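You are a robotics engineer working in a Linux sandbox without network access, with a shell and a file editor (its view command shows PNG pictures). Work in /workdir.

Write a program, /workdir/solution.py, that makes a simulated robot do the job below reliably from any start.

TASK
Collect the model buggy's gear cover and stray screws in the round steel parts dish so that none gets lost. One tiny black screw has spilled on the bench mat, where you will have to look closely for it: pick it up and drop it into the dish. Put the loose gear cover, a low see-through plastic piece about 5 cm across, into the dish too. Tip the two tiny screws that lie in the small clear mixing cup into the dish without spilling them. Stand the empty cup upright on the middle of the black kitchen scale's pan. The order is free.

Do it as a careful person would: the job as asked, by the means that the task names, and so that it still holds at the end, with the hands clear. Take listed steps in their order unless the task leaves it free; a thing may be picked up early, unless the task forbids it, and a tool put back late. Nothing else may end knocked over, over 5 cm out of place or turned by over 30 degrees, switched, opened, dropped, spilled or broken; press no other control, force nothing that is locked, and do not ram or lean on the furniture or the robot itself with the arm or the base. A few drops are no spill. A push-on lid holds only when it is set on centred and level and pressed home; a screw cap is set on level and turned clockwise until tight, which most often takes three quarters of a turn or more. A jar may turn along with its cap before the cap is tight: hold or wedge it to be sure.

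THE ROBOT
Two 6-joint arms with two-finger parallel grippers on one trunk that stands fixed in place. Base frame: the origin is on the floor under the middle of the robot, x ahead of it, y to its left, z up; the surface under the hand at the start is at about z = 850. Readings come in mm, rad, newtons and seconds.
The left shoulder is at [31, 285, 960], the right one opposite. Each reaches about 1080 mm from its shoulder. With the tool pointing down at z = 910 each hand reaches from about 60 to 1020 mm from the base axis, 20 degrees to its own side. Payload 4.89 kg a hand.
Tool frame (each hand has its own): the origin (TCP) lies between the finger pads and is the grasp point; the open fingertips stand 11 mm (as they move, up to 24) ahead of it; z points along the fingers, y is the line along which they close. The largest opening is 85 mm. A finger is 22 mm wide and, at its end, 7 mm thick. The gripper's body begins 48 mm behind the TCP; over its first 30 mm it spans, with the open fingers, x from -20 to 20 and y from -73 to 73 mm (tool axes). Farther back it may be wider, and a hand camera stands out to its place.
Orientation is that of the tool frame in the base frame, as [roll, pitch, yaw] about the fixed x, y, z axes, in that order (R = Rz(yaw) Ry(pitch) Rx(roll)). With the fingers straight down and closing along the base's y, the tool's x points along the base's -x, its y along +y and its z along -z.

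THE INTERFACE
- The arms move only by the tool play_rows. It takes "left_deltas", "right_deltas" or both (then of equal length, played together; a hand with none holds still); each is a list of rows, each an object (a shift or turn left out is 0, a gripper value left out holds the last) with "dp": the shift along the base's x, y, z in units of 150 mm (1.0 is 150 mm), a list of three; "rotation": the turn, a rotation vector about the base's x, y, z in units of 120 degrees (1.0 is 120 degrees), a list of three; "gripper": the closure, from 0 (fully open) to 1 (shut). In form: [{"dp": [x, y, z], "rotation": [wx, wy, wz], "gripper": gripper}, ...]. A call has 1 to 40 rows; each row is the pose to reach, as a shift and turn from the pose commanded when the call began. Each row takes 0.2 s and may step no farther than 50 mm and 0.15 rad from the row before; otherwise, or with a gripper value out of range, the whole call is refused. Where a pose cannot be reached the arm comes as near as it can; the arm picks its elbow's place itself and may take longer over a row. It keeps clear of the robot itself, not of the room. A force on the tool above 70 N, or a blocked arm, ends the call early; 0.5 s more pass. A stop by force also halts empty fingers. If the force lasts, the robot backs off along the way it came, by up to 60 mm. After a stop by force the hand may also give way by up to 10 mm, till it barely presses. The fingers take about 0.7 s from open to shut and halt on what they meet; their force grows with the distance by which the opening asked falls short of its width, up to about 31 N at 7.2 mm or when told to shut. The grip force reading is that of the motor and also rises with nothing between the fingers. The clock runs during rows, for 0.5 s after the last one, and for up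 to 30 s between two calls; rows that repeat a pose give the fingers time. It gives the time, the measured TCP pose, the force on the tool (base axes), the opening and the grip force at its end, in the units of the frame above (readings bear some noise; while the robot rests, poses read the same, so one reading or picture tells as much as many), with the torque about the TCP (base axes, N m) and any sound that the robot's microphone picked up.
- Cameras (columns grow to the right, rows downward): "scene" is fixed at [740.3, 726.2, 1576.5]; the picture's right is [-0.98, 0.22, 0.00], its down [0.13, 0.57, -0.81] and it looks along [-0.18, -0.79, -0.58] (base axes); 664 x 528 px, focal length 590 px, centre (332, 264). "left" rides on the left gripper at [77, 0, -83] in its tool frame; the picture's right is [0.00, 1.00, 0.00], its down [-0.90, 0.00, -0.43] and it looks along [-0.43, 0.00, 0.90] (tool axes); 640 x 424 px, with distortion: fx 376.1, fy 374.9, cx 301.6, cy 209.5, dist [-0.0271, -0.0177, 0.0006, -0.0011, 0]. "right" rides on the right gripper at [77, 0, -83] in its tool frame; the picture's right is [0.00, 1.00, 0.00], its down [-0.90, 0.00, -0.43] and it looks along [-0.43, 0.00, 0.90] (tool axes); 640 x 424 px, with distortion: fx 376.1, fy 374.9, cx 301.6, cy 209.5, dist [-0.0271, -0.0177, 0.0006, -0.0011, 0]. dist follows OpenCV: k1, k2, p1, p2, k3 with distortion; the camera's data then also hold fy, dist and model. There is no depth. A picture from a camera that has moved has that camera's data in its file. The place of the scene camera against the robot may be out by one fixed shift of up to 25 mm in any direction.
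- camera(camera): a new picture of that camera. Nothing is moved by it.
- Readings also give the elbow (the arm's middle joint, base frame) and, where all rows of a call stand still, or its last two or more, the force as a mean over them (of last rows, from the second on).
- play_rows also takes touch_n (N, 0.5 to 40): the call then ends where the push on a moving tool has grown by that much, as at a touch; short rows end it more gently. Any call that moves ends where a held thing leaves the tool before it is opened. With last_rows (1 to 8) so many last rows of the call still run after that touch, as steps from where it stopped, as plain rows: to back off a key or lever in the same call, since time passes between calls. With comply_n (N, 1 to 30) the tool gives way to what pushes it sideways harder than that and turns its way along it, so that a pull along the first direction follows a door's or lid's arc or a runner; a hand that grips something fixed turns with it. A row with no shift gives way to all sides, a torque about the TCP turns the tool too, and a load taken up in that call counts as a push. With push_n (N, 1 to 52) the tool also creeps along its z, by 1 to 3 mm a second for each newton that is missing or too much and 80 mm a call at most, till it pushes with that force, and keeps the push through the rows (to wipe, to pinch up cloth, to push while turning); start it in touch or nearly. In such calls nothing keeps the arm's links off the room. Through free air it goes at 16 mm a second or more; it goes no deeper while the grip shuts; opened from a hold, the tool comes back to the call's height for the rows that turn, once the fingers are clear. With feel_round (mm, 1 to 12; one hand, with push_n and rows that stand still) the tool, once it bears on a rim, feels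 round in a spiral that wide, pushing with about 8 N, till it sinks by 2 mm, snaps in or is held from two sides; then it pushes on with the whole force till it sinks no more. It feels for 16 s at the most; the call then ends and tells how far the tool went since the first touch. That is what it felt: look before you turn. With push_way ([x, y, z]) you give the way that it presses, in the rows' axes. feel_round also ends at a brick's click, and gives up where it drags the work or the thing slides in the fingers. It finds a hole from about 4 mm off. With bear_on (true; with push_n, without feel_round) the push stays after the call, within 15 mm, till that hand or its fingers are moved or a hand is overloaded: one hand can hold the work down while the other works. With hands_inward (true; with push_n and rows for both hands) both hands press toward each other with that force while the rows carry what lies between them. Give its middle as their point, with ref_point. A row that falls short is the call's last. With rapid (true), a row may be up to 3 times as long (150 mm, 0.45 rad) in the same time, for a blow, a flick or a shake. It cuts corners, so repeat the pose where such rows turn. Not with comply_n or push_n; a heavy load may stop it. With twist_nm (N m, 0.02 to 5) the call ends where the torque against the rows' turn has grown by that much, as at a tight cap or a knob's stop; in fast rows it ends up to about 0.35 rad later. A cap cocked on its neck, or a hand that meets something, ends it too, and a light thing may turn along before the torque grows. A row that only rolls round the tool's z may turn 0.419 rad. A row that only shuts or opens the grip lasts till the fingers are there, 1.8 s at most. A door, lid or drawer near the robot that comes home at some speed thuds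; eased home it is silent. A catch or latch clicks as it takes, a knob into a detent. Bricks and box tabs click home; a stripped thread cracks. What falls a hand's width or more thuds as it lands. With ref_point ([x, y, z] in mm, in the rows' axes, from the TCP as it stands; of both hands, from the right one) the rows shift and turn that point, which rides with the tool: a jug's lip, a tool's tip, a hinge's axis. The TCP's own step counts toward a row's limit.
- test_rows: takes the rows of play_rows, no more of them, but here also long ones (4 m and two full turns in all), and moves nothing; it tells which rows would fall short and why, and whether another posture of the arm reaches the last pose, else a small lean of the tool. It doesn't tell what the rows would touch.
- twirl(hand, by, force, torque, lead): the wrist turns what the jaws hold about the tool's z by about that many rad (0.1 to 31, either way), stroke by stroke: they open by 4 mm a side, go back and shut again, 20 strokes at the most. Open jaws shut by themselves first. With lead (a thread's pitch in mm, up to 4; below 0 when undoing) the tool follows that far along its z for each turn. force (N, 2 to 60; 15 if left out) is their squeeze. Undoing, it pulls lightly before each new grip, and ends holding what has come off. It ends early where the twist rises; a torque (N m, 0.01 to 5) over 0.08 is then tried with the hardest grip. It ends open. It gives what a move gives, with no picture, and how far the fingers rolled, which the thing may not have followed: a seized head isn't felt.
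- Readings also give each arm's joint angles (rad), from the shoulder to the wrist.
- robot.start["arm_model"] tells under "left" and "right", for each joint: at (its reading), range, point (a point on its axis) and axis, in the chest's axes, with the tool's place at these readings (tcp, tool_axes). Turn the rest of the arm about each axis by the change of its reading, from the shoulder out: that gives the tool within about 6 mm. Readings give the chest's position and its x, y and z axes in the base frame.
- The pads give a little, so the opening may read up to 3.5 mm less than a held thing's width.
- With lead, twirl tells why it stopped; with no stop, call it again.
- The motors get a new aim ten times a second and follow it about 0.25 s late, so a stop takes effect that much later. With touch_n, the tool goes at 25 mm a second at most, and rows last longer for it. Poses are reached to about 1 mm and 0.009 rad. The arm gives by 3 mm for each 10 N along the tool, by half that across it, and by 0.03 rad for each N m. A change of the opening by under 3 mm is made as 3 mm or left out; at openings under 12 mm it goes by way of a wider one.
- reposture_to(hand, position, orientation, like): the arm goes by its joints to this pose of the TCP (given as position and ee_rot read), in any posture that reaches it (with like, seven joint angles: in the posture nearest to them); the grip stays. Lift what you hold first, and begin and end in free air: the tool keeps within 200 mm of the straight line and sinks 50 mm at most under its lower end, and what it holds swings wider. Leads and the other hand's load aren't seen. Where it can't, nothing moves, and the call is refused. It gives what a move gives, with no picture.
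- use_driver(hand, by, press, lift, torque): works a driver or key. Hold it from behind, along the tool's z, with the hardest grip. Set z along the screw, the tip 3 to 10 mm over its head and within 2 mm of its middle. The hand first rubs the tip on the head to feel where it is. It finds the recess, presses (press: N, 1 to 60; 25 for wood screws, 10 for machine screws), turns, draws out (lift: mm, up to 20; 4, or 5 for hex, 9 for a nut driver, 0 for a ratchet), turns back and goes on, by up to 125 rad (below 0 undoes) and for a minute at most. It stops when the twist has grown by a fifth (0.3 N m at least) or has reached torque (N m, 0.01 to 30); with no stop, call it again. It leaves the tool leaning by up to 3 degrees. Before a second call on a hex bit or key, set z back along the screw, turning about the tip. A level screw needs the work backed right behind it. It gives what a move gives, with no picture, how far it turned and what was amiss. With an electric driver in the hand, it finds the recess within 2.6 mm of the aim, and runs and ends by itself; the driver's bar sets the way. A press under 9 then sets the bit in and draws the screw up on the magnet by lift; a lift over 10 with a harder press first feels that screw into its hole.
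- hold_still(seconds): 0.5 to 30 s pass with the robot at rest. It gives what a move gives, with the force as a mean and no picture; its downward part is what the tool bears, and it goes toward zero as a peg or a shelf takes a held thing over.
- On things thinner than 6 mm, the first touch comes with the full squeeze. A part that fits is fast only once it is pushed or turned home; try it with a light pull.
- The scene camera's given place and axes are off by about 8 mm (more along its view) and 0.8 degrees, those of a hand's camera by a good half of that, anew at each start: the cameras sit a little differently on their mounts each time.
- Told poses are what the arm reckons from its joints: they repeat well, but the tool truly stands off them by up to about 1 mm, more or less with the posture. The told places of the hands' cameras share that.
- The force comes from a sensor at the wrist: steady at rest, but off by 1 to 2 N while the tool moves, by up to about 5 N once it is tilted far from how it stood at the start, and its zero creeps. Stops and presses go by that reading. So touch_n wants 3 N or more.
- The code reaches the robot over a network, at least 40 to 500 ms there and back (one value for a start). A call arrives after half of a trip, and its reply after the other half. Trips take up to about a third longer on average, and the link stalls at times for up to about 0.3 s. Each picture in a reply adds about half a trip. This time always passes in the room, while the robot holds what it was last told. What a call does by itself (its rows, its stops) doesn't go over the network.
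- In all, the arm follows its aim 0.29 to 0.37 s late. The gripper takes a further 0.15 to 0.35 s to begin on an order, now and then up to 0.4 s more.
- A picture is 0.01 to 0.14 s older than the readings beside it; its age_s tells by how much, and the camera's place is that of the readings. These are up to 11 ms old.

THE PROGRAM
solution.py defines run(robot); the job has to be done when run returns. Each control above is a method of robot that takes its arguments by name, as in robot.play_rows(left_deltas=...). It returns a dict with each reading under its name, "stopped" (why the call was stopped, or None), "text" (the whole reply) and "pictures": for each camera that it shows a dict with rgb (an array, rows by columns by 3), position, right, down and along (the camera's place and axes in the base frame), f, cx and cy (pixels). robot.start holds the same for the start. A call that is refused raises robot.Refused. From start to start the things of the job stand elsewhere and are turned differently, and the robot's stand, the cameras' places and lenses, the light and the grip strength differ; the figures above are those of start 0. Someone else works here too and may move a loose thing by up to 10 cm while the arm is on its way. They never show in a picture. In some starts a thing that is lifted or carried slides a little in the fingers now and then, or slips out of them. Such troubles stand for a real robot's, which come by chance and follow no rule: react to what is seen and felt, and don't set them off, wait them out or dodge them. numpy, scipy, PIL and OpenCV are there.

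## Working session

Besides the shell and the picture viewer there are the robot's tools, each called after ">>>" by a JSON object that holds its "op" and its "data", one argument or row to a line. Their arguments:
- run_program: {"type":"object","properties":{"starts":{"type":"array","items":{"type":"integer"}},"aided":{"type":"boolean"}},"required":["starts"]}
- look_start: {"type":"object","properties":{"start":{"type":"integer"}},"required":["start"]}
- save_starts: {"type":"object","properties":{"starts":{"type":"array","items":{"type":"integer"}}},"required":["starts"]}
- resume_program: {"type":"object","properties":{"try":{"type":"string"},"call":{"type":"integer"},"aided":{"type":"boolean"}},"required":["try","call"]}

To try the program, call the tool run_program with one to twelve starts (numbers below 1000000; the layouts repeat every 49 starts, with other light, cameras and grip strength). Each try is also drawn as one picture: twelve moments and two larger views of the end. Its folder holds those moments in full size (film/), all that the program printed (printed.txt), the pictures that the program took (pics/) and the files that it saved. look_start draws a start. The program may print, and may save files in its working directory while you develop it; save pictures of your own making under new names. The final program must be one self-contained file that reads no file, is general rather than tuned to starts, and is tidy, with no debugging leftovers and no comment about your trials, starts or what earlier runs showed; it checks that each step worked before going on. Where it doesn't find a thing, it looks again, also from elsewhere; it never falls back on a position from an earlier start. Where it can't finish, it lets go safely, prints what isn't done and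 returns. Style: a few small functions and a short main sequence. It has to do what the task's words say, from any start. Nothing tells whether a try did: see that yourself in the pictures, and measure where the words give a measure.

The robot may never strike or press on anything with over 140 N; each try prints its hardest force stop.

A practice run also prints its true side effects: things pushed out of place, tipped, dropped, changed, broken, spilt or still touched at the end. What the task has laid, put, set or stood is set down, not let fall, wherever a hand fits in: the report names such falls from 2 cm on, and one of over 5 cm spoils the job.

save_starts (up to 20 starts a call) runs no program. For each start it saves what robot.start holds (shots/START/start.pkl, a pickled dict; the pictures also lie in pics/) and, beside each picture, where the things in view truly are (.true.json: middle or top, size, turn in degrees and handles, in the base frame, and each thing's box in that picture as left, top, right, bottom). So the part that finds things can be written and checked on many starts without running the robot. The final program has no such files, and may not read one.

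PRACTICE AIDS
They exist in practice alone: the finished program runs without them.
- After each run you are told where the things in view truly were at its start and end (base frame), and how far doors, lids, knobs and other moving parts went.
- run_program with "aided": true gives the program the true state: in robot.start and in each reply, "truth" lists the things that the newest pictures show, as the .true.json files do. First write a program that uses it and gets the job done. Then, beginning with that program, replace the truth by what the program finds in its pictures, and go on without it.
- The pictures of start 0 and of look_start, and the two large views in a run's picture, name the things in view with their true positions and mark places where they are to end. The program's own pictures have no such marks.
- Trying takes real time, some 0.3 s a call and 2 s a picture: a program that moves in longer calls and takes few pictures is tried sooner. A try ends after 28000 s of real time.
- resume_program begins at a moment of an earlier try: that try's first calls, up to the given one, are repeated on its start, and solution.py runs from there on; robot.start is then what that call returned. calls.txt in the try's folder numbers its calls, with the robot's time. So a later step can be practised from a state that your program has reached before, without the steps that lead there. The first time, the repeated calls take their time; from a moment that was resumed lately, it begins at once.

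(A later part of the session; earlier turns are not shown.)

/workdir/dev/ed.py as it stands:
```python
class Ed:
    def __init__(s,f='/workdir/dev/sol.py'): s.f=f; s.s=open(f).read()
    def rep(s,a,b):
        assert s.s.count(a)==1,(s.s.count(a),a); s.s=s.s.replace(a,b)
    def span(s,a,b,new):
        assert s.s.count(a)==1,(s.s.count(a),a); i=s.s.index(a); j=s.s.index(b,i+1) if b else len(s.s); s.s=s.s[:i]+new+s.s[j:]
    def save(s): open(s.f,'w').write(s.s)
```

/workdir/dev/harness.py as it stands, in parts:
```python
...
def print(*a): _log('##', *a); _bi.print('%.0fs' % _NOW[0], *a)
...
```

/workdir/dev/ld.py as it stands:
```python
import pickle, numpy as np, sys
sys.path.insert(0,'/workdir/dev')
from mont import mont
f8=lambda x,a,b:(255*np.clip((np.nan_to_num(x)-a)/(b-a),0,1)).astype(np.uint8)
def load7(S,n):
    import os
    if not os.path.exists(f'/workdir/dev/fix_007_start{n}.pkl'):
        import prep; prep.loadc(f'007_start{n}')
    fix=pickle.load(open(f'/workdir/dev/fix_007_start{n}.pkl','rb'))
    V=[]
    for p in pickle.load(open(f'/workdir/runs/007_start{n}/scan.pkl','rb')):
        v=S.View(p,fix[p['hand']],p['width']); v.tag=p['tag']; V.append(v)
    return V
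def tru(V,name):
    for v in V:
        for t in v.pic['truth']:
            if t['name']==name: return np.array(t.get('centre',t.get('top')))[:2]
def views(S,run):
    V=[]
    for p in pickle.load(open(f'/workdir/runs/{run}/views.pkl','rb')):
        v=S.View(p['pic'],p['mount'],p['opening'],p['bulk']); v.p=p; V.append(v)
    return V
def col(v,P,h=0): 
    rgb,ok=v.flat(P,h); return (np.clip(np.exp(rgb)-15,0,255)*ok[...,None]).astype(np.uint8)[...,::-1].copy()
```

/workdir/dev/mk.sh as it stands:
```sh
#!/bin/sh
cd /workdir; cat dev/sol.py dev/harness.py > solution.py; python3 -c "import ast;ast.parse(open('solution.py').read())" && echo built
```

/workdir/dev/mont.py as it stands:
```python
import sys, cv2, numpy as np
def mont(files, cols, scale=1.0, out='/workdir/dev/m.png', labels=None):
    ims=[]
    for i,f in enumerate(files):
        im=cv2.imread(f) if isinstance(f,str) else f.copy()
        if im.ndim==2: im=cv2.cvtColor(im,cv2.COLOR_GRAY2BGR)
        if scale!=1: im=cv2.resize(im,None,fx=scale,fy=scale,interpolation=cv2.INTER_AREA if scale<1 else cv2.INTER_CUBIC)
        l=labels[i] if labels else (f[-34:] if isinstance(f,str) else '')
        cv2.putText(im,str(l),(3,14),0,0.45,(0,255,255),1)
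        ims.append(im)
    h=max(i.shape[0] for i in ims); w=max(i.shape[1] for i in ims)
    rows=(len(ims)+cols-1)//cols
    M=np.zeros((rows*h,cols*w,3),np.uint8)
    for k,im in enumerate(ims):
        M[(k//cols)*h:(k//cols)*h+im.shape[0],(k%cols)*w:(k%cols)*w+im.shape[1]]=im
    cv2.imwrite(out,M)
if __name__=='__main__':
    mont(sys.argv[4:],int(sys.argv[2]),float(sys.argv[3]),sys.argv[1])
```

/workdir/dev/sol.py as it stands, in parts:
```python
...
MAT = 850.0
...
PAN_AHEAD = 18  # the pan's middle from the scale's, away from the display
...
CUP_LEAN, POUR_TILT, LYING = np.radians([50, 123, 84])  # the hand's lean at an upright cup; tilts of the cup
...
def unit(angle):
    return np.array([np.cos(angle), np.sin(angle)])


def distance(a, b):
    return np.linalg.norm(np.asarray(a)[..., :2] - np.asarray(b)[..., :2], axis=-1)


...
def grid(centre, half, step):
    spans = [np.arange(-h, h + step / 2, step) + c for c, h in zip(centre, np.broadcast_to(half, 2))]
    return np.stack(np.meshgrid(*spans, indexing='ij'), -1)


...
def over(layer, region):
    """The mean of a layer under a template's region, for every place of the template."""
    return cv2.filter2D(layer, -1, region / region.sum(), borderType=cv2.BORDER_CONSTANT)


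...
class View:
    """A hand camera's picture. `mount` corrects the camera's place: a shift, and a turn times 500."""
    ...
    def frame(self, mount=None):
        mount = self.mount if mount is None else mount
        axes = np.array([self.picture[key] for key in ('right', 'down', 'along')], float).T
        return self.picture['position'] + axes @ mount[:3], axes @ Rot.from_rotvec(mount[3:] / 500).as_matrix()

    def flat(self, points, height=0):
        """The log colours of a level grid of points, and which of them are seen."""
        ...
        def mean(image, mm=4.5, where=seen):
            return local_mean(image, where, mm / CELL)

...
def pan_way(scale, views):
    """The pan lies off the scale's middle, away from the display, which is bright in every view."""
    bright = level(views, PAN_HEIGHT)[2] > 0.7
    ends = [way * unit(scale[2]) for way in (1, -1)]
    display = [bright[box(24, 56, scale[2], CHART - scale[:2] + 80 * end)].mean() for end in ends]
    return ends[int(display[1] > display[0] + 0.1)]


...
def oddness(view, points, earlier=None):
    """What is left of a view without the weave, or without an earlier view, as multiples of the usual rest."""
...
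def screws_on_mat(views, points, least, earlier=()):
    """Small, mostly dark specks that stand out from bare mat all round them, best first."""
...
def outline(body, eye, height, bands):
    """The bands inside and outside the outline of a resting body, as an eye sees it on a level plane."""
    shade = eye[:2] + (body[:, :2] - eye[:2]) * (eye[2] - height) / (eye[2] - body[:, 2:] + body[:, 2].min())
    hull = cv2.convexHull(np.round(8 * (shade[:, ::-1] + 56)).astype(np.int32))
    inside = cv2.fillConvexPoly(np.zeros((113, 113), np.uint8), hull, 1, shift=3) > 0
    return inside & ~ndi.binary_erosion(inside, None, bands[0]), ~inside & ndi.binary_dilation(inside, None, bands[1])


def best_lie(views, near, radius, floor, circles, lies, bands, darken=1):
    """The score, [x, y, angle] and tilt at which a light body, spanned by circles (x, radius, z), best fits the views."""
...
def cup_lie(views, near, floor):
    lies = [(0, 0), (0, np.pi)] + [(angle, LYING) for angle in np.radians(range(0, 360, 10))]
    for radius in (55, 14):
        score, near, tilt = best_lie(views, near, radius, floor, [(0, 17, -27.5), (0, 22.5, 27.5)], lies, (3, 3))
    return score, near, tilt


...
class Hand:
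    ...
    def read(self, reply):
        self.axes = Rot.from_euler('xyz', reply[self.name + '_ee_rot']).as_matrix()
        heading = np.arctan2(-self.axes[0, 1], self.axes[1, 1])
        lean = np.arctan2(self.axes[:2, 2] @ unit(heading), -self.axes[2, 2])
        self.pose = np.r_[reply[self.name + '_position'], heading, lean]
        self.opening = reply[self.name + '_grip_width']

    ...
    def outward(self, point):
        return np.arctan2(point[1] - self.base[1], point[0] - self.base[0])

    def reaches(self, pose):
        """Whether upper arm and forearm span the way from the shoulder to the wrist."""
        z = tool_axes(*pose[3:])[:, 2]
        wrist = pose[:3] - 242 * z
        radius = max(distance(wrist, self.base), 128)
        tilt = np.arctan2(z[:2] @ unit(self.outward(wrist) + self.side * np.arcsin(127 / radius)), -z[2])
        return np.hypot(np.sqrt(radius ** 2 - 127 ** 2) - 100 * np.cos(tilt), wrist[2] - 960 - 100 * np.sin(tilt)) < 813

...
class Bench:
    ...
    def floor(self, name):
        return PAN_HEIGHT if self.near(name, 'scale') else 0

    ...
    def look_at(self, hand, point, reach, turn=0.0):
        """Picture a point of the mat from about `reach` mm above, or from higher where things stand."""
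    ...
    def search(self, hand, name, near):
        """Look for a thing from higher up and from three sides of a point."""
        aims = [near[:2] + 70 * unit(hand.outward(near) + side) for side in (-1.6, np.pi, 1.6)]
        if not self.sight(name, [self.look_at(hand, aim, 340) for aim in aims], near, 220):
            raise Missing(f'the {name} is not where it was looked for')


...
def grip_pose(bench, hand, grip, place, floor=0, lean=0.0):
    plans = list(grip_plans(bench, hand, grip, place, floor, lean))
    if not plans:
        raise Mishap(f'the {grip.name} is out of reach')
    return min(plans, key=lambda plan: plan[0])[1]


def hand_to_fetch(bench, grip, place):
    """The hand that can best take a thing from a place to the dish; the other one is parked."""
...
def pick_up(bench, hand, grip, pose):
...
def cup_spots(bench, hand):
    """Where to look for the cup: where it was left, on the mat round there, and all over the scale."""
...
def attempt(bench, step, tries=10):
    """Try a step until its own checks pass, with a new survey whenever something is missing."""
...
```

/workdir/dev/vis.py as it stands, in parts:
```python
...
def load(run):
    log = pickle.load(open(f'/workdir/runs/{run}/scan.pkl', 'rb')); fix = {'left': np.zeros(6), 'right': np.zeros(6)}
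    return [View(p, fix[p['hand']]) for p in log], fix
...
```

```bash
cd /workdir/dev; cat > t43.py <<'E'
import sys,pickle,time; sys.path.insert(0,'.')
import sol as S, numpy as np, cv2
from sol import *
cases=pickle.load(open('cupcases.pkl','rb'))
def best(views, near, radius, floor, circles, lies, bands, var):
    hull = np.array([[x + r * np.cos(t), r * np.sin(t), z] for x, r, z in circles for t in np.arange(0, 6.3, 0.2)])
    points, height, fits = grid(near, radius + 55, 1), 0.44 * np.ptp(hull[:, 2]), []
    flats = [view.flat(points, floor + height) for view in views]
    greys = [np.where(seen, rgb.mean(2), np.median(rgb[seen])) for rgb, seen in flats]
    if var.get('clip'): greys=[np.minimum(g, np.percentile(g,var.get('pc',50))+var['clip']) for g in greys]
    if var.get('top'): greys=[np.minimum(g, np.percentile(g,var['top'])) for g in greys]
    for angle, tilt in lies:
        body = Rot.from_euler('yz', [tilt, angle]).apply(hull)
        regions = [outline(body, view.frame()[0] - [*near[:2], MAT + floor], height, bands) for view in views]
        score = np.mean([over(grey, inner) - over(grey, outer) for grey, (inner, outer) in zip(greys, regions)], 0)
        score[distance(points, near) > radius] = -1
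        fits.append((score.max(), np.r_[points.reshape(-1, 2)[score.argmax()], angle], tilt))
    return max(fits, key=lambda fit: fit[0])
def lie(views,near,floor,var):
    lies = [(0, 0), (0, np.pi)] + [(angle, LYING) for angle in np.radians(range(0, 360, 10))]
    for radius in (55, 14):
        score, near, tilt = best(views, near, radius, floor, [(0, 17, -27.5), (0, 22.5, 27.5)], lies, var.get('bands',(3, 3)),var)
    return score, near, tilt
VARS=eval(sys.argv[1])
sel=[c for c in cases if c['truth']['tilt'] or np.linalg.norm(c['near']-c['truth']['centre'][:2])>10]+[c for c in cases if not c['truth']['tilt'] and np.linalg.norm(c['near']-c['truth']['centre'][:2])<=10][::5]
for c in sel:
    V=[View(p['pic'],p['mount'],p['opening'],p['bulk']) for p in c['pair']]
    out=[]
    for var in VARS:
        s,p,t=lie(V,c['near'],c['floor'],var); e=np.linalg.norm(p[:2]-c['truth']['centre'][:2]); ok=e<6 and abs(np.degrees(t)-c['truth']['tilt'])<10
        out.append('%.2f%s%3.0f'%(s,' ' if ok else 'X',e))
    print('%-12s %2d f%2d t%3d d%2.0f |'%(c['run'],c['n'],c['floor'],c['truth']['tilt'],np.linalg.norm(c['near']-c['truth']['centre'][:2])),' | '.join(out),flush=True)
E
time python3 t43.py "[{},{'clip':0.7},{'clip':0.5},{'clip':0.7,'bands':(2,2)},{'bands':(2,2)}]"
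```

```text
017_start51  36 f18 t  0 d84 | 0.12X121 | 0.12X121 | 0.11X121 | 0.09X121 | 0.09X123
018_start16  35 f 0 t 86 d14 | 0.42   2 | 0.42   2 | 0.38   2 | 0.32   2 | 0.32   2
018_start16  47 f 0 t 86 d24 | 0.54   2 | 0.54   2 | 0.48   3 | 0.41   3 | 0.41   3
018_start16  59 f18 t 86 d40 | 0.47   1 | 0.46   1 | 0.43   1 | 0.34   1 | 0.35   1
018_start16  63 f18 t  0 d20 | 0.75   2 | 0.63   2 | 0.54   2 | 0.52   2 | 0.66   2
018_start16  71 f 0 t  0 d13 | 0.36   1 | 0.36   1 | 0.35   1 | 0.33   1 | 0.33   1
018_start16  79 f 0 t 86 d 4 | 0.42   2 | 0.42   2 | 0.36   2 | 0.31   2 | 0.31   2
018_start16  91 f18 t 86 d27 | 0.86   1 | 0.60   1 | 0.48   1 | 0.48   1 | 0.64   1
018_start7   44 f 0 t 86 d19 | 0.45   1 | 0.45   1 | 0.40   1 | 0.36   1 | 0.36   1
018_start7   56 f 0 t 86 d19 | 0.55   3 | 0.55   3 | 0.47   3 | 0.44   3 | 0.44   3
018_start7   68 f18 t  0 d18 | 0.69   1 | 0.57   2 | 0.44   2 | 0.46   2 | 0.59   1
018_start7   76 f 0 t  0 d15 | 0.40   2 | 0.40   2 | 0.38   2 | 0.36   2 | 0.36   2
018_start7   84 f 0 t 86 d 6 | 0.43   2 | 0.42   2 | 0.37   2 | 0.32   2 | 0.32   2
022_start14  33 f18 t  0 d90 | 0.11X142 | 0.11X142 | 0.10X142 | 0.09X143 | 0.09X143
022_start14  38 f18 t  0 d53 | 0.33X 26 | 0.30X 26 | 0.26X 29 | 0.26X 26 | 0.28X 26
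022_start14  40 f18 t  0 d21 | 0.63   2 | 0.62   2 | 0.57   2 | 0.55   2 | 0.57   2
022_start14  50 f 0 t 86 d 5 | 0.45   3 | 0.45   3 | 0.42   3 | 0.35   3 | 0.35   3
022_start14  54 f 0 t180 d 3 | 0.30   3 | 0.30   3 | 0.26   4 | 0.23   2 | 0.23   2
022_start14  58 f 0 t 86 d 2 | 0.41   2 | 0.41   2 | 0.39   2 | 0.31   2 | 0.31   2
022_start14  68 f18 t 86 d11 | 0.66   2 | 0.48   1 | 0.36   1 | 0.39   1 | 0.53   1
022_start14  72 f18 t180 d 8 | 0.46   1 | 0.38   1 | 0.36   1 | 0.31   1 | 0.36   1
022_start14  76 f18 t 86 d 1 | 0.71   3 | 0.56   3 | 0.44   3 | 0.42   3 | 0.55   3
023_start62  36 f18 t  0 d76 | 0.15X115 | 0.13X115 | 0.10X128 | 0.10X115 | 0.11X115
023_start62  41 f18 t  0 d45 | 0.37X 27 | 0.33X 27 | 0.28X 27 | 0.28X 27 | 0.31X 26
023_start62  45 f18 t  0 d27 | 0.37X 25 | 0.33X 26 | 0.48   2 | 0.43   2 | 0.29X 25
023_start62  49 f18 t  0 d25 | 0.36X 28 | 0.33X 28 | 0.45   2 | 0.41   1 | 0.31X 27
023_start62  53 f18 t  0 d24 | 0.55   1 | 0.55   1 | 0.55   1 | 0.48   1 | 0.48   1
015_start49  36 f18 t  0 d 2 | 0.57   2 | 0.47   2 | 0.38   2 | 0.39   2 | 0.50   2
017_start57  36 f18 t  0 d 3 | 0.57   1 | 0.50   1 | 0.40   0 | 0.41   1 | 0.49   1
018_start16  43 f18 t  0 d 3 | 0.65   0 | 0.51   0 | 0.40   1 | 0.39   1 | 0.55   1
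018_start16  83 f 0 t  0 d 3 | 0.35   1 | 0.35   1 | 0.34   1 | 0.32   1 | 0.32   1
018_start7   35 f18 t  0 d 2 | 0.59   2 | 0.49   2 | 0.38   1 | 0.38   2 | 0.50   2
018_start7   64 f18 t  0 d 2 | 0.58   2 | 0.49   1 | 0.39   1 | 0.38   1 | 0.50   2
018_start7   96 f18 t  0 d 1 | 0.58   1 | 0.47   1 | 0.36   1 | 0.37   1 | 0.49   1
022_start14  80 f18 t  0 d 2 | 0.61   1 | 0.52   1 | 0.42   2 | 0.42   1 | 0.53   1
023_start58  36 f18 t  0 d 4 | 0.64   1 | 0.52   1 | 0.42   2 | 0.40   1 | 0.54   1
023_start60  50 f18 t  0 d 3 | 0.59   2 | 0.47   2 | 0.36   1 | 0.36   2 | 0.50   2
023_start68  38 f18 t  0 d 3 | 0.67   1 | 0.53   2 | 0.42   2 | 0.43   2 | 0.58   1
real	4m35.495s
user	4m29.913s
sys	0m0.274s
```

```bash
cd /workdir/dev; python3 - <<'E'
s=open('t43.py').read()
a=s.index("def lie("); b=s.index("VARS=")
s=s[:a]+'''def lie(views,near,floor,var):
    fits=[]
    for lies in ([(0, 0)], [(0, np.pi)], [(angle, LYING) for angle in np.radians(range(0, 360, 10))]):
        place=near
        for radius in var.get('radii',(55,25,14)):
            fit = best(views, place, radius, floor, [(0, 17, -27.5), (0, 22.5, 27.5)], lies, var.get('bands',(3, 3)),var); place=fit[1]
        fits.append(fit)
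    return max(fits,key=lambda f:f[0])
'''+s[b:]
s=s.replace("[::5]","[::20]")
open('t44.py','w').write(s)
E
(python3 t44.py "[{}]" > o1.txt & python3 t44.py "[{'clip':0.7}]" > o2.txt; wait); paste o1.txt <(cut -d'|' -f2 o2.txt)
```

```text
017_start51  36 f18 t  0 d84 | 0.12X121	 0.12X121
018_start16  35 f 0 t 86 d14 | 0.42   2	 0.42   2
018_start16  47 f 0 t 86 d24 | 0.54   2	 0.54   2
018_start16  59 f18 t 86 d40 | 0.49   1	 0.48   1
018_start16  63 f18 t  0 d20 | 0.78   1	 0.69   1
018_start16  71 f 0 t  0 d13 | 0.36   1	 0.36   1
018_start16  79 f 0 t 86 d 4 | 0.42   2	 0.42   2
018_start16  91 f18 t 86 d27 | 0.87   1	 0.61   1
018_start7   44 f 0 t 86 d19 | 0.45   2	 0.45   2
018_start7   56 f 0 t 86 d19 | 0.55   3	 0.55   3
018_start7   68 f18 t  0 d18 | 0.67   1	 0.53   0
018_start7   76 f 0 t  0 d15 | 0.39   2	 0.39   2
018_start7   84 f 0 t 86 d 6 | 0.43   2	 0.42   2
022_start14  33 f18 t  0 d90 | 0.09X154	 0.09X154
022_start14  38 f18 t  0 d53 | 0.32X 29	 0.30X  7
022_start14  40 f18 t  0 d21 | 0.64   2	 0.63   2
022_start14  50 f 0 t 86 d 5 | 0.45   3	 0.45   3
022_start14  54 f 0 t180 d 3 | 0.31   3	 0.31   3
022_start14  58 f 0 t 86 d 2 | 0.41   2	 0.41   2
022_start14  68 f18 t 86 d11 | 0.66   2	 0.47   1
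022_start14  72 f18 t180 d 8 | 0.46   1	 0.39   1
022_start14  76 f18 t 86 d 1 | 0.71   3	 0.56   3
023_start62  36 f18 t  0 d76 | 0.15X115	 0.13X115
023_start62  41 f18 t  0 d45 | 0.40   2	 0.40   2
023_start62  45 f18 t  0 d27 | 0.45   1	 0.45   1
023_start62  49 f18 t  0 d25 | 0.44   2	 0.44   2
023_start62  53 f18 t  0 d24 | 0.52   0	 0.52   0
015_start49  36 f18 t  0 d 2 | 0.57   2	 0.47   2
018_start7   35 f18 t  0 d 2 | 0.58   2	 0.48   2
023_start58  36 f18 t  0 d 4 | 0.64   1	 0.52   1
```

```bash
cd /workdir/dev; cat > t45.py <<'E'
import sys,re,glob,pickle
import numpy as np
rows=[]
for d in sorted(glob.glob('/workdir/runs/0[12]*/log.txt')):
    L=open(d).read().split('\n')
    if not any('grip pose screw' in l for l in L): continue
    P=pickle.load(open(d.replace('log.txt','views.pkl'),'rb'))
    pose=None
    for i,l in enumerate(L):
        if 'grip pose screw' in l:
            pose=[float(x) for x in re.search(r'\[([^\]]*)\]',l).group(1).split()]; hand=l.split()[5]
        m=re.search(r' p(\d+) grip 0 ([\d.]+)',l)
        if m and pose:
            n=int(m.group(1)); tr=[t for t in (P[n-1]['truth'] or []) if t['name']=='motor screw']
            if not tr: continue
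            t=tr[0]; nx=[t for p in P[n:n+2] for t in (p['truth'] or []) if t['name']=='motor screw']
            rel=(t['yaw']-pose[3]+180)%360-180
            moved=np.linalg.norm(np.array(nx[0]['centre'])-t['centre']) if nx else -1
            rows.append((rel,pose[4],float(m.group(2)),t['tilt'],d.split('/')[-2],round(moved),nx[0]['centre'][2] if nx else 0))
rows=[r for r in rows]
for lo,hi in ((0,1.5),(1.5,9),(9,40)):
    print('lean',lo,hi)
    for a in range(0,90,15):
        s=[r for r in rows if lo<=r[1]<hi and 60<r[3]<90 and a<=abs((r[0]+90)%180-90)<a+15+(a==75)]
        print('  rel',a,' '.join('%.1f'%r[2]+('' if 1.3<r[2]<5.4 else '(%d)'%r[5]) for r in s))
print([r for r in rows if not 60<r[3]<90])
E
python3 t45.py
```

```text
lean 0 1.5
  rel 0 4.5 4.9 4.5 4.4 4.4
  rel 15 0.0(11) 0.0(0) 0.0(0) 0.0(0) 0.0(0) 0.0(-1) 4.8 4.5
  rel 30 0.0(1) 4.4 4.8 4.8 0.0(4) 4.4 4.4
  rel 45 0.0(2) 6.1(474) 4.8 0.0(0)
  rel 60 5.7(73) 6.1(0) 0.0(1) 5.9(0)
  rel 75 5.1 5.3 5.3
lean 1.5 9
  rel 0 5.2 0.0(3)
  rel 15 0.0(1)
  rel 30 4.8 0.0(2)
  rel 45 0.0(5) 0.0(2) 6.1(42) 4.8
  rel 60 0.0(0) 0.0(3) 0.0(6) 0.0(0) 0.0(4) 0.0(0)
  rel 75 7.1(6) 4.4 0.0(-1) 0.0(1) 1.2(0) 4.8
lean 9 40
  rel 0 1.1(13) 4.8 1.1(2) 0.0(1) 5.1 4.8 5.2 5.2 1.7 5.2 1.7 4.4 0.0(25) 0.0(1) 0.0(3) 0.0(10) 0.0(6) 2.4 4.4 0.0(4) 0.8(4) 1.6 0.0(3) 0.0(3) 0.0(7) 0.0(3) 0.0(9) 0.0(2) 0.8(3) 0.0(0) 4.4 4.8 4.4 4.4 4.8 4.4 4.4 4.4 4.4 4.4 4.8 4.4 4.4 4.4 4.4 4.4 4.4 4.4 4.8 4.8
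  rel 15 0.0(3) 5.2 6.1(6) 0.0(51) 0.0(3) 6.1(37) 0.0(23) 4.8 0.0(2) 4.4 0.0(3) 0.0(6) 1.6 0.0(2) 1.5 0.0(3) 0.0(4) 0.0(2) 4.4 0.0(3) 0.0(3) 6.1(-1) 0.0(6) 2.0 4.8 4.8 4.8
  rel 30 6.1(12) 6.1(3) 4.8 0.0(6) 0.0(6) 0.0(21) 4.8 0.0(0) 1.6 0.0(3) 0.0(8) 0.0(4) 0.0(2) 1.6 5.2 0.0(2) 0.0(4) 4.4 0.0(6)
  rel 45 0.0(3) 4.8 0.0(6) 4.8 0.0(3) 0.0(4) 0.0(2) 0.0(3) 0.0(5) 0.0(0) 0.0(1) 0.0(-1) 0.0(1) 0.0(3) 0.0(2) 4.8 0.0(2) 0.0(7) 0.0(1) 0.0(12)
  rel 60 1.5 0.0(8) 0.0(1) 0.0(5) 6.1(33) 5.2 4.8 5.2 0.0(39) 4.8 0.0(14) 4.4 0.0(17) 0.0(1) 1.1(98) 0.0(41) 4.8 0.0(0) 0.0(2) 0.0(5) 0.0(1) 0.0(3) 5.2 0.0(0) 1.5 4.8 0.0(9) 0.0(9) 5.2 0.0(1) 1.1(0) 0.0(1) 1.5
  rel 75 3.1 4.8 5.2 5.2 4.4 1.5 4.4 4.4 4.4 5.1 2.5 1.6 0.0(6) 0.0(5) 0.0(9) 0.0(4) 0.0(4) 0.0(1) 0.0(2) 0.0(1) 4.8 0.0(4) 0.0(1) 0.0(5) 0.0(7) 0.0(17) 0.0(1) 4.8 0.0(1) 1.2(2) 5.2 0.0(6) 5.1 5.1 5.1 5.1 5.1 1.5 4.8 0.0(7) 4.8 4.8 4.8 4.8 4.8
[(-130.0, 7.0, 4.8, 180, '017_start66', 353, 968.0), (-112.0, 11.0, 2.3, 180, '019_start106', 10, 852.0), (-32.0, 16.0, 0.0, 180, '019_start52', 34, 852.0), (177.0, 18.0, 4.4, 180, '019_start52', 14, 852.0), (81.0, 14.0, 0.0, 180, '019_start52', 2, 853.0), (98.0, 15.0, 0.0, 180, '019_start52', 3, 853.0), (75.0, 13.0, 2.5, 180, '019_start52', 9, 853.0), (73.0, 16.0, 0.0, 180, '019_start52', 4, 853.0), (114.0, 15.0, 0.0, 180, '019_start52', -1, 0), (-81.0, 16.0, 2.4, 180, '020_start150', 2, 853.0), (-108.0, 16.0, 2.4, 180, '020_start150', 8, 853.0), (-144.0, 14.0, 2.4, 180, '020_start150', 3, 852.0), (-75.0, 11.0, 0.0, 180, '020_start52', 2, 853.0), (-109.0, 13.0, 2.5, 180, '020_start52', 25, 853.0), (-119.0, 15.0, 2.5, 180, '020_start52', 1, 853.0), (-118.0, 14.0, 2.5, 180, '020_start52', 0, 853.0), (-152.0, 15.0, 2.5, 180, '020_start52', 5, 852.0), (33.0, 39.0, 2.5, 180, '020_start52', 94, 853.0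), (23.0, 14.0, 2.5, 180, '020_start52', 2, 853.0), (23.0, 15.0, 2.5, 180, '020_start52', 1, 853.0), (84.0, 15.0, 2.5, 180, '020_start52', 1, 853.0), (110.0, 14.0, 2.5, 180, '020_start52', 6, 852.0), (151.0, 18.0, 2.5, 180, '020_start52', 21, 852.0), (121.0, 13.0, 2.5, 180, '020_start52', 9, 852.0), (-35.0, 15.0, 4.4, 180, '022_start199', 70, 852.0), (143.0, 13.0, 4.8, 180, '022_start52', 2, 853.0), (173.0, 13.0, 2.5, 180, '022_start52', 0, 853.0), (145.0, 13.0, 2.5, 180, '022_start52', 23, 852.0)]
```

```bash
cd /workdir/dev; cat > t46.py <<'E'
import sys; sys.path.insert(0,'.')
import sol as S, numpy as np, cv2
from ld import *
ims=[];lab=[]
for run,idx in (('023_start60',(25,27,29)),('023_start64',(25,27)),('023_start68',(25,)),('023_start57',(25,)),('023_start51',(25,))):
    V=views(S,run)
    for i in idx:
        t=[t for t in V[i].p['truth'] if t['name']=='motor screw'][0]
        P=S.grid(t['centre'][:2],12,0.1)
        ims.append(col(V[i],P,2)); lab.append(f"{run[-2:]} yaw {t['yaw']}")
        P=S.grid(t['centre'][:2],128,0.5); r,_=S.oddness(V[i],P); c=r[256-24:256+25,256-24:256+25]
        ims.append(cv2.cvtColor(cv2.resize(f8(c,-15,15),(241,241),interpolation=cv2.INTER_CUBIC),cv2.COLOR_GRAY2BGR)); lab.append('')
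mont(ims,4,1.0,labels=lab)
E
python3 t46.py
```

```text
(no output)
```

View /workdir/dev/m.png

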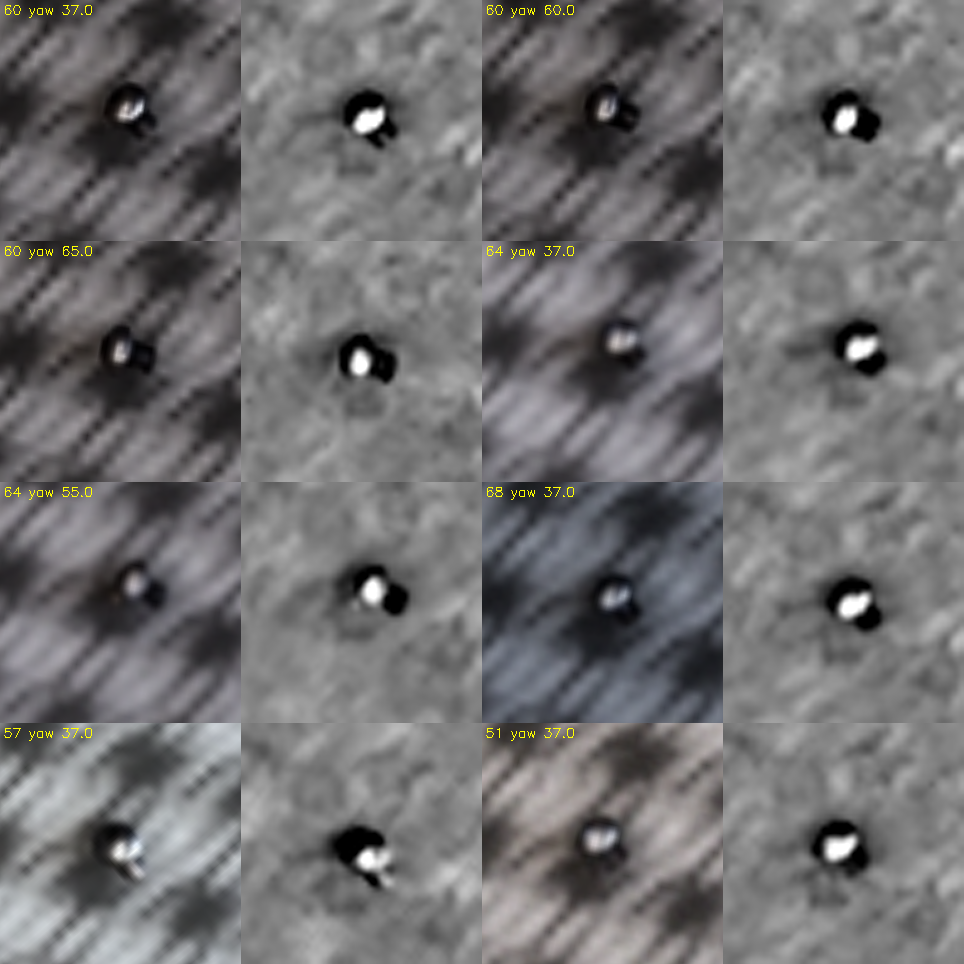

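```bash
cd /workdir/dev; cat > t47.py <<'E'
import sys,re,glob,pickle; sys.path.insert(0,'.')
import sol as S, numpy as np, cv2
out=[]
rng=np.random.default_rng(0)
for d in sorted(glob.glob('/workdir/runs/01[5-9]*/log.txt')+glob.glob('/workdir/runs/02*/log.txt')):
    L=open(d).read().split('\n')
    ns=[int(re.search(r' p(\d+) ',l).group(1)) for l in L if 'grip pose screw' in l]
    if not ns: continue
    P=pickle.load(open(d.replace('log.txt','views.pkl'),'rb'))
    for n in sorted(set(ns))[:9]:
        p=P[n-1]; tr=[t for t in (p['truth'] or []) if t['name']=='motor screw']
        if not tr or not 60<tr[0]['tilt']<90: continue
        t=tr[0]; v=S.View(p['pic'],p['mount'],p['opening'],p['bulk'])
        G=S.grid(t['centre'][:2],128,0.5); r,seen=S.oddness(v,G)
        pk=S.screws_on_mat([v],G,1.25); pk=[q for q in pk if S.distance(q,t['centre'])<6]
        if not pk: continue
        i,j=np.round((pk[0]-G[0,0])/0.5).astype(int)
        out.append(dict(run=d.split('/')[-2],n=n,yaw=t['yaw'],r=r[i-16:i+17,j-16:j+17].copy(),heading=np.degrees(p['pose'][3]),lean=np.degrees(p['pose'][4])))
pickle.dump(out,open('screwcases.pkl','wb')); print(len(out))
E
time python3 t47.py
cat > t48.py <<'E'
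import sys,pickle; sys.path.insert(0,'.')
import sol as S, numpy as np, cv2
C=pickle.load(open('screwcases.pkl','rb')); G=S.grid((0,0),8,0.5)
def est(r,lo,hi,rad,pw=1):
    w=np.clip((np.abs(r)-lo)/(hi-lo),0,1)*(S.distance(G,(0,0))<rad)
    c=np.cov(G.reshape(-1,2).T,aweights=w.ravel()+1e-9); return np.degrees(0.5*np.arctan2(2*c[0,1],c[0,0]-c[1,1]))
for a in [(3,8,4.5),(4,8,4.5),(5,10,4.5),(4,12,4.5),(6,14,4.5),(4,8,4),(5,10,4),(5,10,5.5),(3,20,4.5),(8,12,5)]:
    e=np.array([(est(c['r'],*a)-c['yaw']+90)%180-90 for c in C])
    print(a,'median %.0f  <20: %.2f <35: %.2f <50 %.2f'%(np.median(abs(e)),np.mean(abs(e)<20),np.mean(abs(e)<35),np.mean(abs(e)<50)))
E
python3 t48.py
```

```text
73
(3, 8, 4.5) median 38  <20: 0.19 <35: 0.41 <50 0.63
(4, 8, 4.5) median 35  <20: 0.23 <35: 0.52 <50 0.64
(5, 10, 4.5) median 30  <20: 0.34 <35: 0.62 <50 0.67
(4, 12, 4.5) median 31  <20: 0.36 <35: 0.59 <50 0.66
(6, 14, 4.5) median 22  <20: 0.48 <35: 0.64 <50 0.74
(4, 8, 4) median 44  <20: 0.23 <35: 0.40 <50 0.59
(5, 10, 4) median 43  <20: 0.32 <35: 0.42 <50 0.60
(5, 10, 5.5) median 22  <20: 0.42 <35: 0.74 <50 0.77
(3, 20, 4.5) median 33  <20: 0.34 <35: 0.51 <50 0.63
(8, 12, 5) median 16  <20: 0.56 <35: 0.74 <50 0.77
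real	0m51.338s
user	0m50.584s
sys	0m1.728s
```

```bash
cd /workdir/dev; cat > t49.py <<'E'
import sys,pickle; sys.path.insert(0,'.')
import sol as S, numpy as np, cv2
from ld import *
C=pickle.load(open('screwcases.pkl','rb'))
ims=[]
for c in C[:72]:
    im=cv2.cvtColor(cv2.resize(f8(c['r'],-20,20),(99,99),interpolation=cv2.INTER_CUBIC),cv2.COLOR_GRAY2BGR)
    u=S.unit(np.radians(c['yaw'])); p=lambda k:(int(49+k*u[1]),int(49+k*u[0]))
    cv2.line(im,p(30),p(46),(0,0,255),1); ims.append(im)
mont(ims,12,1.0)
E
python3 t49.py
```

```text
(no output)
```

View /workdir/dev/m.png

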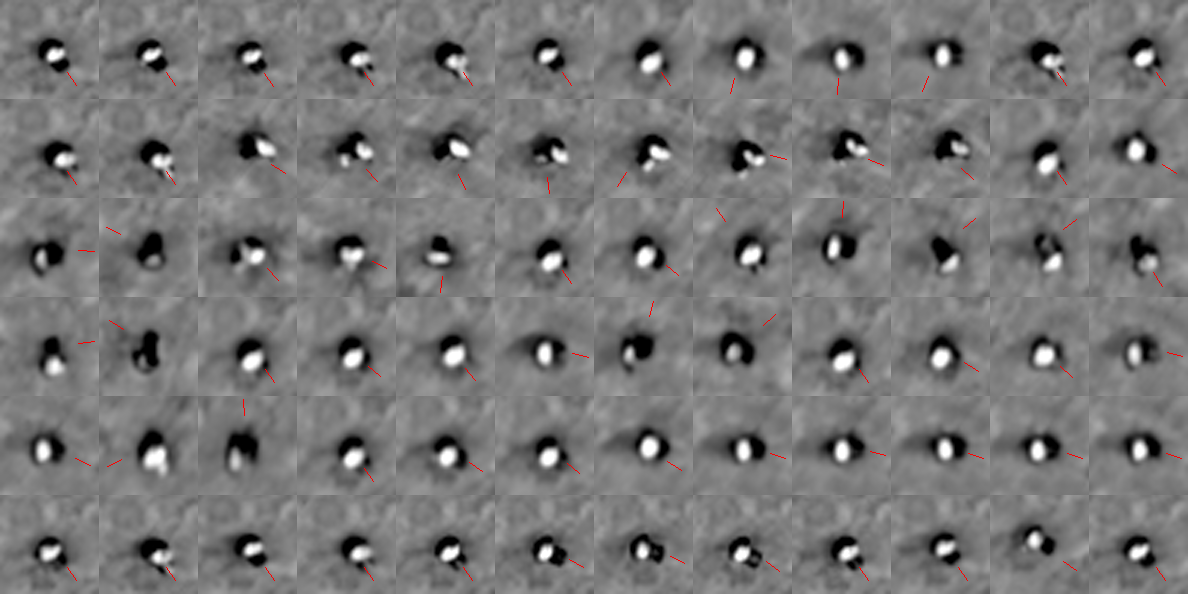

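```bash
cd /workdir/dev; cp sol.py sol_023.py; python3 - <<'E'
from ed import Ed
e=Ed()
e.rep('''# How a thing is held: the tool point that comes to it, that point's height, the opening before
# the grip and in it, the widths that prove a sound hold, and the radius of the load.
Grip = namedtuple('Grip', 'name point height wide tight widths bulk')
SCREW = Grip('screw', (9, 0, 24.3), 1, 18, 0, (1.3, 5.4), 5)
CUP = Grip('cup', (0, 0, 3), 37, 70, 37, (38.5, 52), 45)
FALLEN_CUP = Grip('cup', (0, 0, 11), 21, 70, 35, (36.5, 52), 45)
COVER = Grip('cover', (0, 0, 22.5), 2, 70, 25, (27.5, 60), 35)
''','''# How a thing is held: the tool point that comes to it, that point's height, the opening before the grip
# and in it, the widths that prove a sound hold, the radius of the load, and the costs of lean and skew.
Grip = namedtuple('Grip', 'name point height wide tight widths bulk costs')
SCREW = Grip('screw', (9, 0, 24.3), 1, 18, 0, (1.3, 5.4), 5, (200, 40))
CUP = Grip('cup', (0, 0, 3), 37, 70, 37, (38.5, 52), 45, (60, 0))
FALLEN_CUP = Grip('cup', (0, 0, 11), 21, 70, 35, (36.5, 52), 45, (60, 0))
COVER = Grip('cover', (0, 0, 22.5), 2, 70, 25, (27.5, 60), 35, (60, 10))
''')
e.rep('''        skew = 0 if grip.name == 'cup' else abs(np.sin(pose[3] - place[2]))
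        if hand.reaches(pose):
            yield -np.minimum(room, 0).sum() + (200 if grip is SCREW else 60) * pose[4] + 4 * abs(turn) + 10 * skew, pose
''','''        skew = 0 if grip.name == 'cup' else abs(np.sin(pose[3] - place[2]))
        if hand.reaches(pose):
            yield -np.minimum(room, 0).sum() + np.dot(grip.costs, (pose[4], skew)) + 4 * abs(turn), pose
''')
e.rep('''        skew = 0 if grip.name == 'cup' else abs(np.sin(pose[3] - place[2]))
''','''        skew = abs(np.sin(pose[3] - place[2]))
''')
e.rep('''    lies = [(0, 0), (0, np.pi)] + [(angle, LYING) for angle in np.radians(range(0, 360, 10))]
    for radius in (55, 14):
        score, near, tilt = best_lie(views, near, radius, floor, [(0, 17, -27.5), (0, 22.5, 27.5)], lies, (3, 3))
    return score, near, tilt
''','''    """The best of the cup's fits on its foot, on its mouth and on its side, each followed up from a point."""
    def fit(lies, place=near):
        for radius in (55, 25, 14):
            score, place, tilt = best_lie(views, place, radius, floor, [(0, 17, -27.5), (0, 22.5, 27.5)], lies, (3, 3))
        return score, place, tilt

    kinds = [(0, 0)], [(0, np.pi)], [(angle, LYING) for angle in np.radians(range(0, 360, 10))]
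    return max(map(fit, kinds), key=lambda lie: lie[0])
''')
e.rep('''        self.screws, self.poured = [], False
''','''        self.screws, self.poured, self.pinch_heading = [], False, 0.0
''')
e.rep("hand_to_fetch(bench, SCREW, np.r_[spot, 0])","hand_to_fetch(bench, SCREW, np.r_[spot, bench.pinch_heading])")
e.rep('''    bench.places['screw'] = np.r_[screw, hand.outward(screw) + (0, 0.7, -0.7)[bench.grabs['screw'] % 3]]
    pick_up(bench, hand, SCREW, grip_pose(bench, hand, SCREW, bench.places['screw']))
''','''    bench.places['screw'] = np.r_[screw, bench.pinch_heading]
    pose = grip_pose(bench, hand, SCREW, bench.places['screw'])
    bench.pinch_heading = pose[3] + np.pi / 2  # if this pinch fails, the next one comes from the side
    pick_up(bench, hand, SCREW, pose)
''')
e.rep('''    for near in cup_spots(bench, hand):
        bench.places['cup'] = near
        views = [bench.look_at(hand, near, 220, turn) for turn in (-0.4, 0.4)]
        score, bench.places['cup'], tilt = cup_lie(views, near, bench.floor('cup'))
        if score > (0.36 if bench.floor('cup') else 0.26):
            return tilt, views
''','''    for bench.places['cup'] in cup_spots(bench, hand):
        for _ in range(3):
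            near = bench.places['cup']
            views = [bench.look_at(hand, near, 220, turn) for turn in (-0.4, 0.4)]
            score, bench.places['cup'], tilt = cup_lie(views, near, bench.floor('cup'))
            if score < (0.36 if bench.floor('cup') else 0.26):
                break
            if distance(near, bench.places['cup']) < 20:
                return tilt, views
''')
e.rep('''    for bench.places['cup'] in cup_spots(bench, hand):
        for _ in range(3):
''','''    for spot in cup_spots(bench, hand):
        bench.places['cup'] = spot
        for _ in range(3):
''')
e.rep("def attempt(bench, step, tries=10):","def attempt(bench, step, tries=14):")
e.rep('''    return bench.places['scale'][:2] + PAN_AHEAD * pan_way(bench.places['scale'], bench.surveys[-1])
''','''    return np.r_[bench.places['scale'][:2] + PAN_AHEAD * pan_way(bench.places['scale'], bench.surveys[-1]), 0]
''')
e.save()
E
grep -n "grip_pose(\|grip_plans(" sol.py; ./mk.sh
```

```text
609:def grip_plans(bench, hand, grip, place, floor=0, lean=0.0):
626:def grip_pose(bench, hand, grip, place, floor=0, lean=0.0):
627:    plans = list(grip_plans(bench, hand, grip, place, floor, lean))
637:        return way / 10 + min((plan[0] for plan in grip_plans(bench, hand, grip, place)), default=np.inf)
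737:    pose = grip_pose(bench, hand, SCREW, bench.places['screw'])
798:        pick_up(bench, hand, FALLEN_CUP, grip_pose(bench, hand, FALLEN_CUP, place, floor + 7, CUP_LEAN))
799:        set_down(bench, hand, grip_pose(bench, hand, FALLEN_CUP, place, floor, CUP_LEAN + LYING - np.pi))
804:        set_down(bench, hand, grip_pose(bench, hand, FALLEN_CUP, place, floor + 7, way * CUP_LEAN))
842:    pick_up(bench, hand, CUP, grip_pose(bench, hand, CUP, bench.places['cup'], bench.floor('cup'), CUP_LEAN))
845:    set_down(bench, hand, grip_pose(bench, hand, CUP, pan, PAN_HEIGHT, CUP_LEAN))
871:    lean = grip_pose(bench, hand, COVER, bench.places['dish'], DISH_FLOOR)[4]
872:    pick_up(bench, hand, COVER, grip_pose(bench, hand, COVER, bench.places['cover'], lean=lean))
876:    set_down(bench, hand, grip_pose(bench, hand, COVER, np.r_[spot, hand.outward(spot)], DISH_FLOOR, hand.taken_at[4]))
built
```

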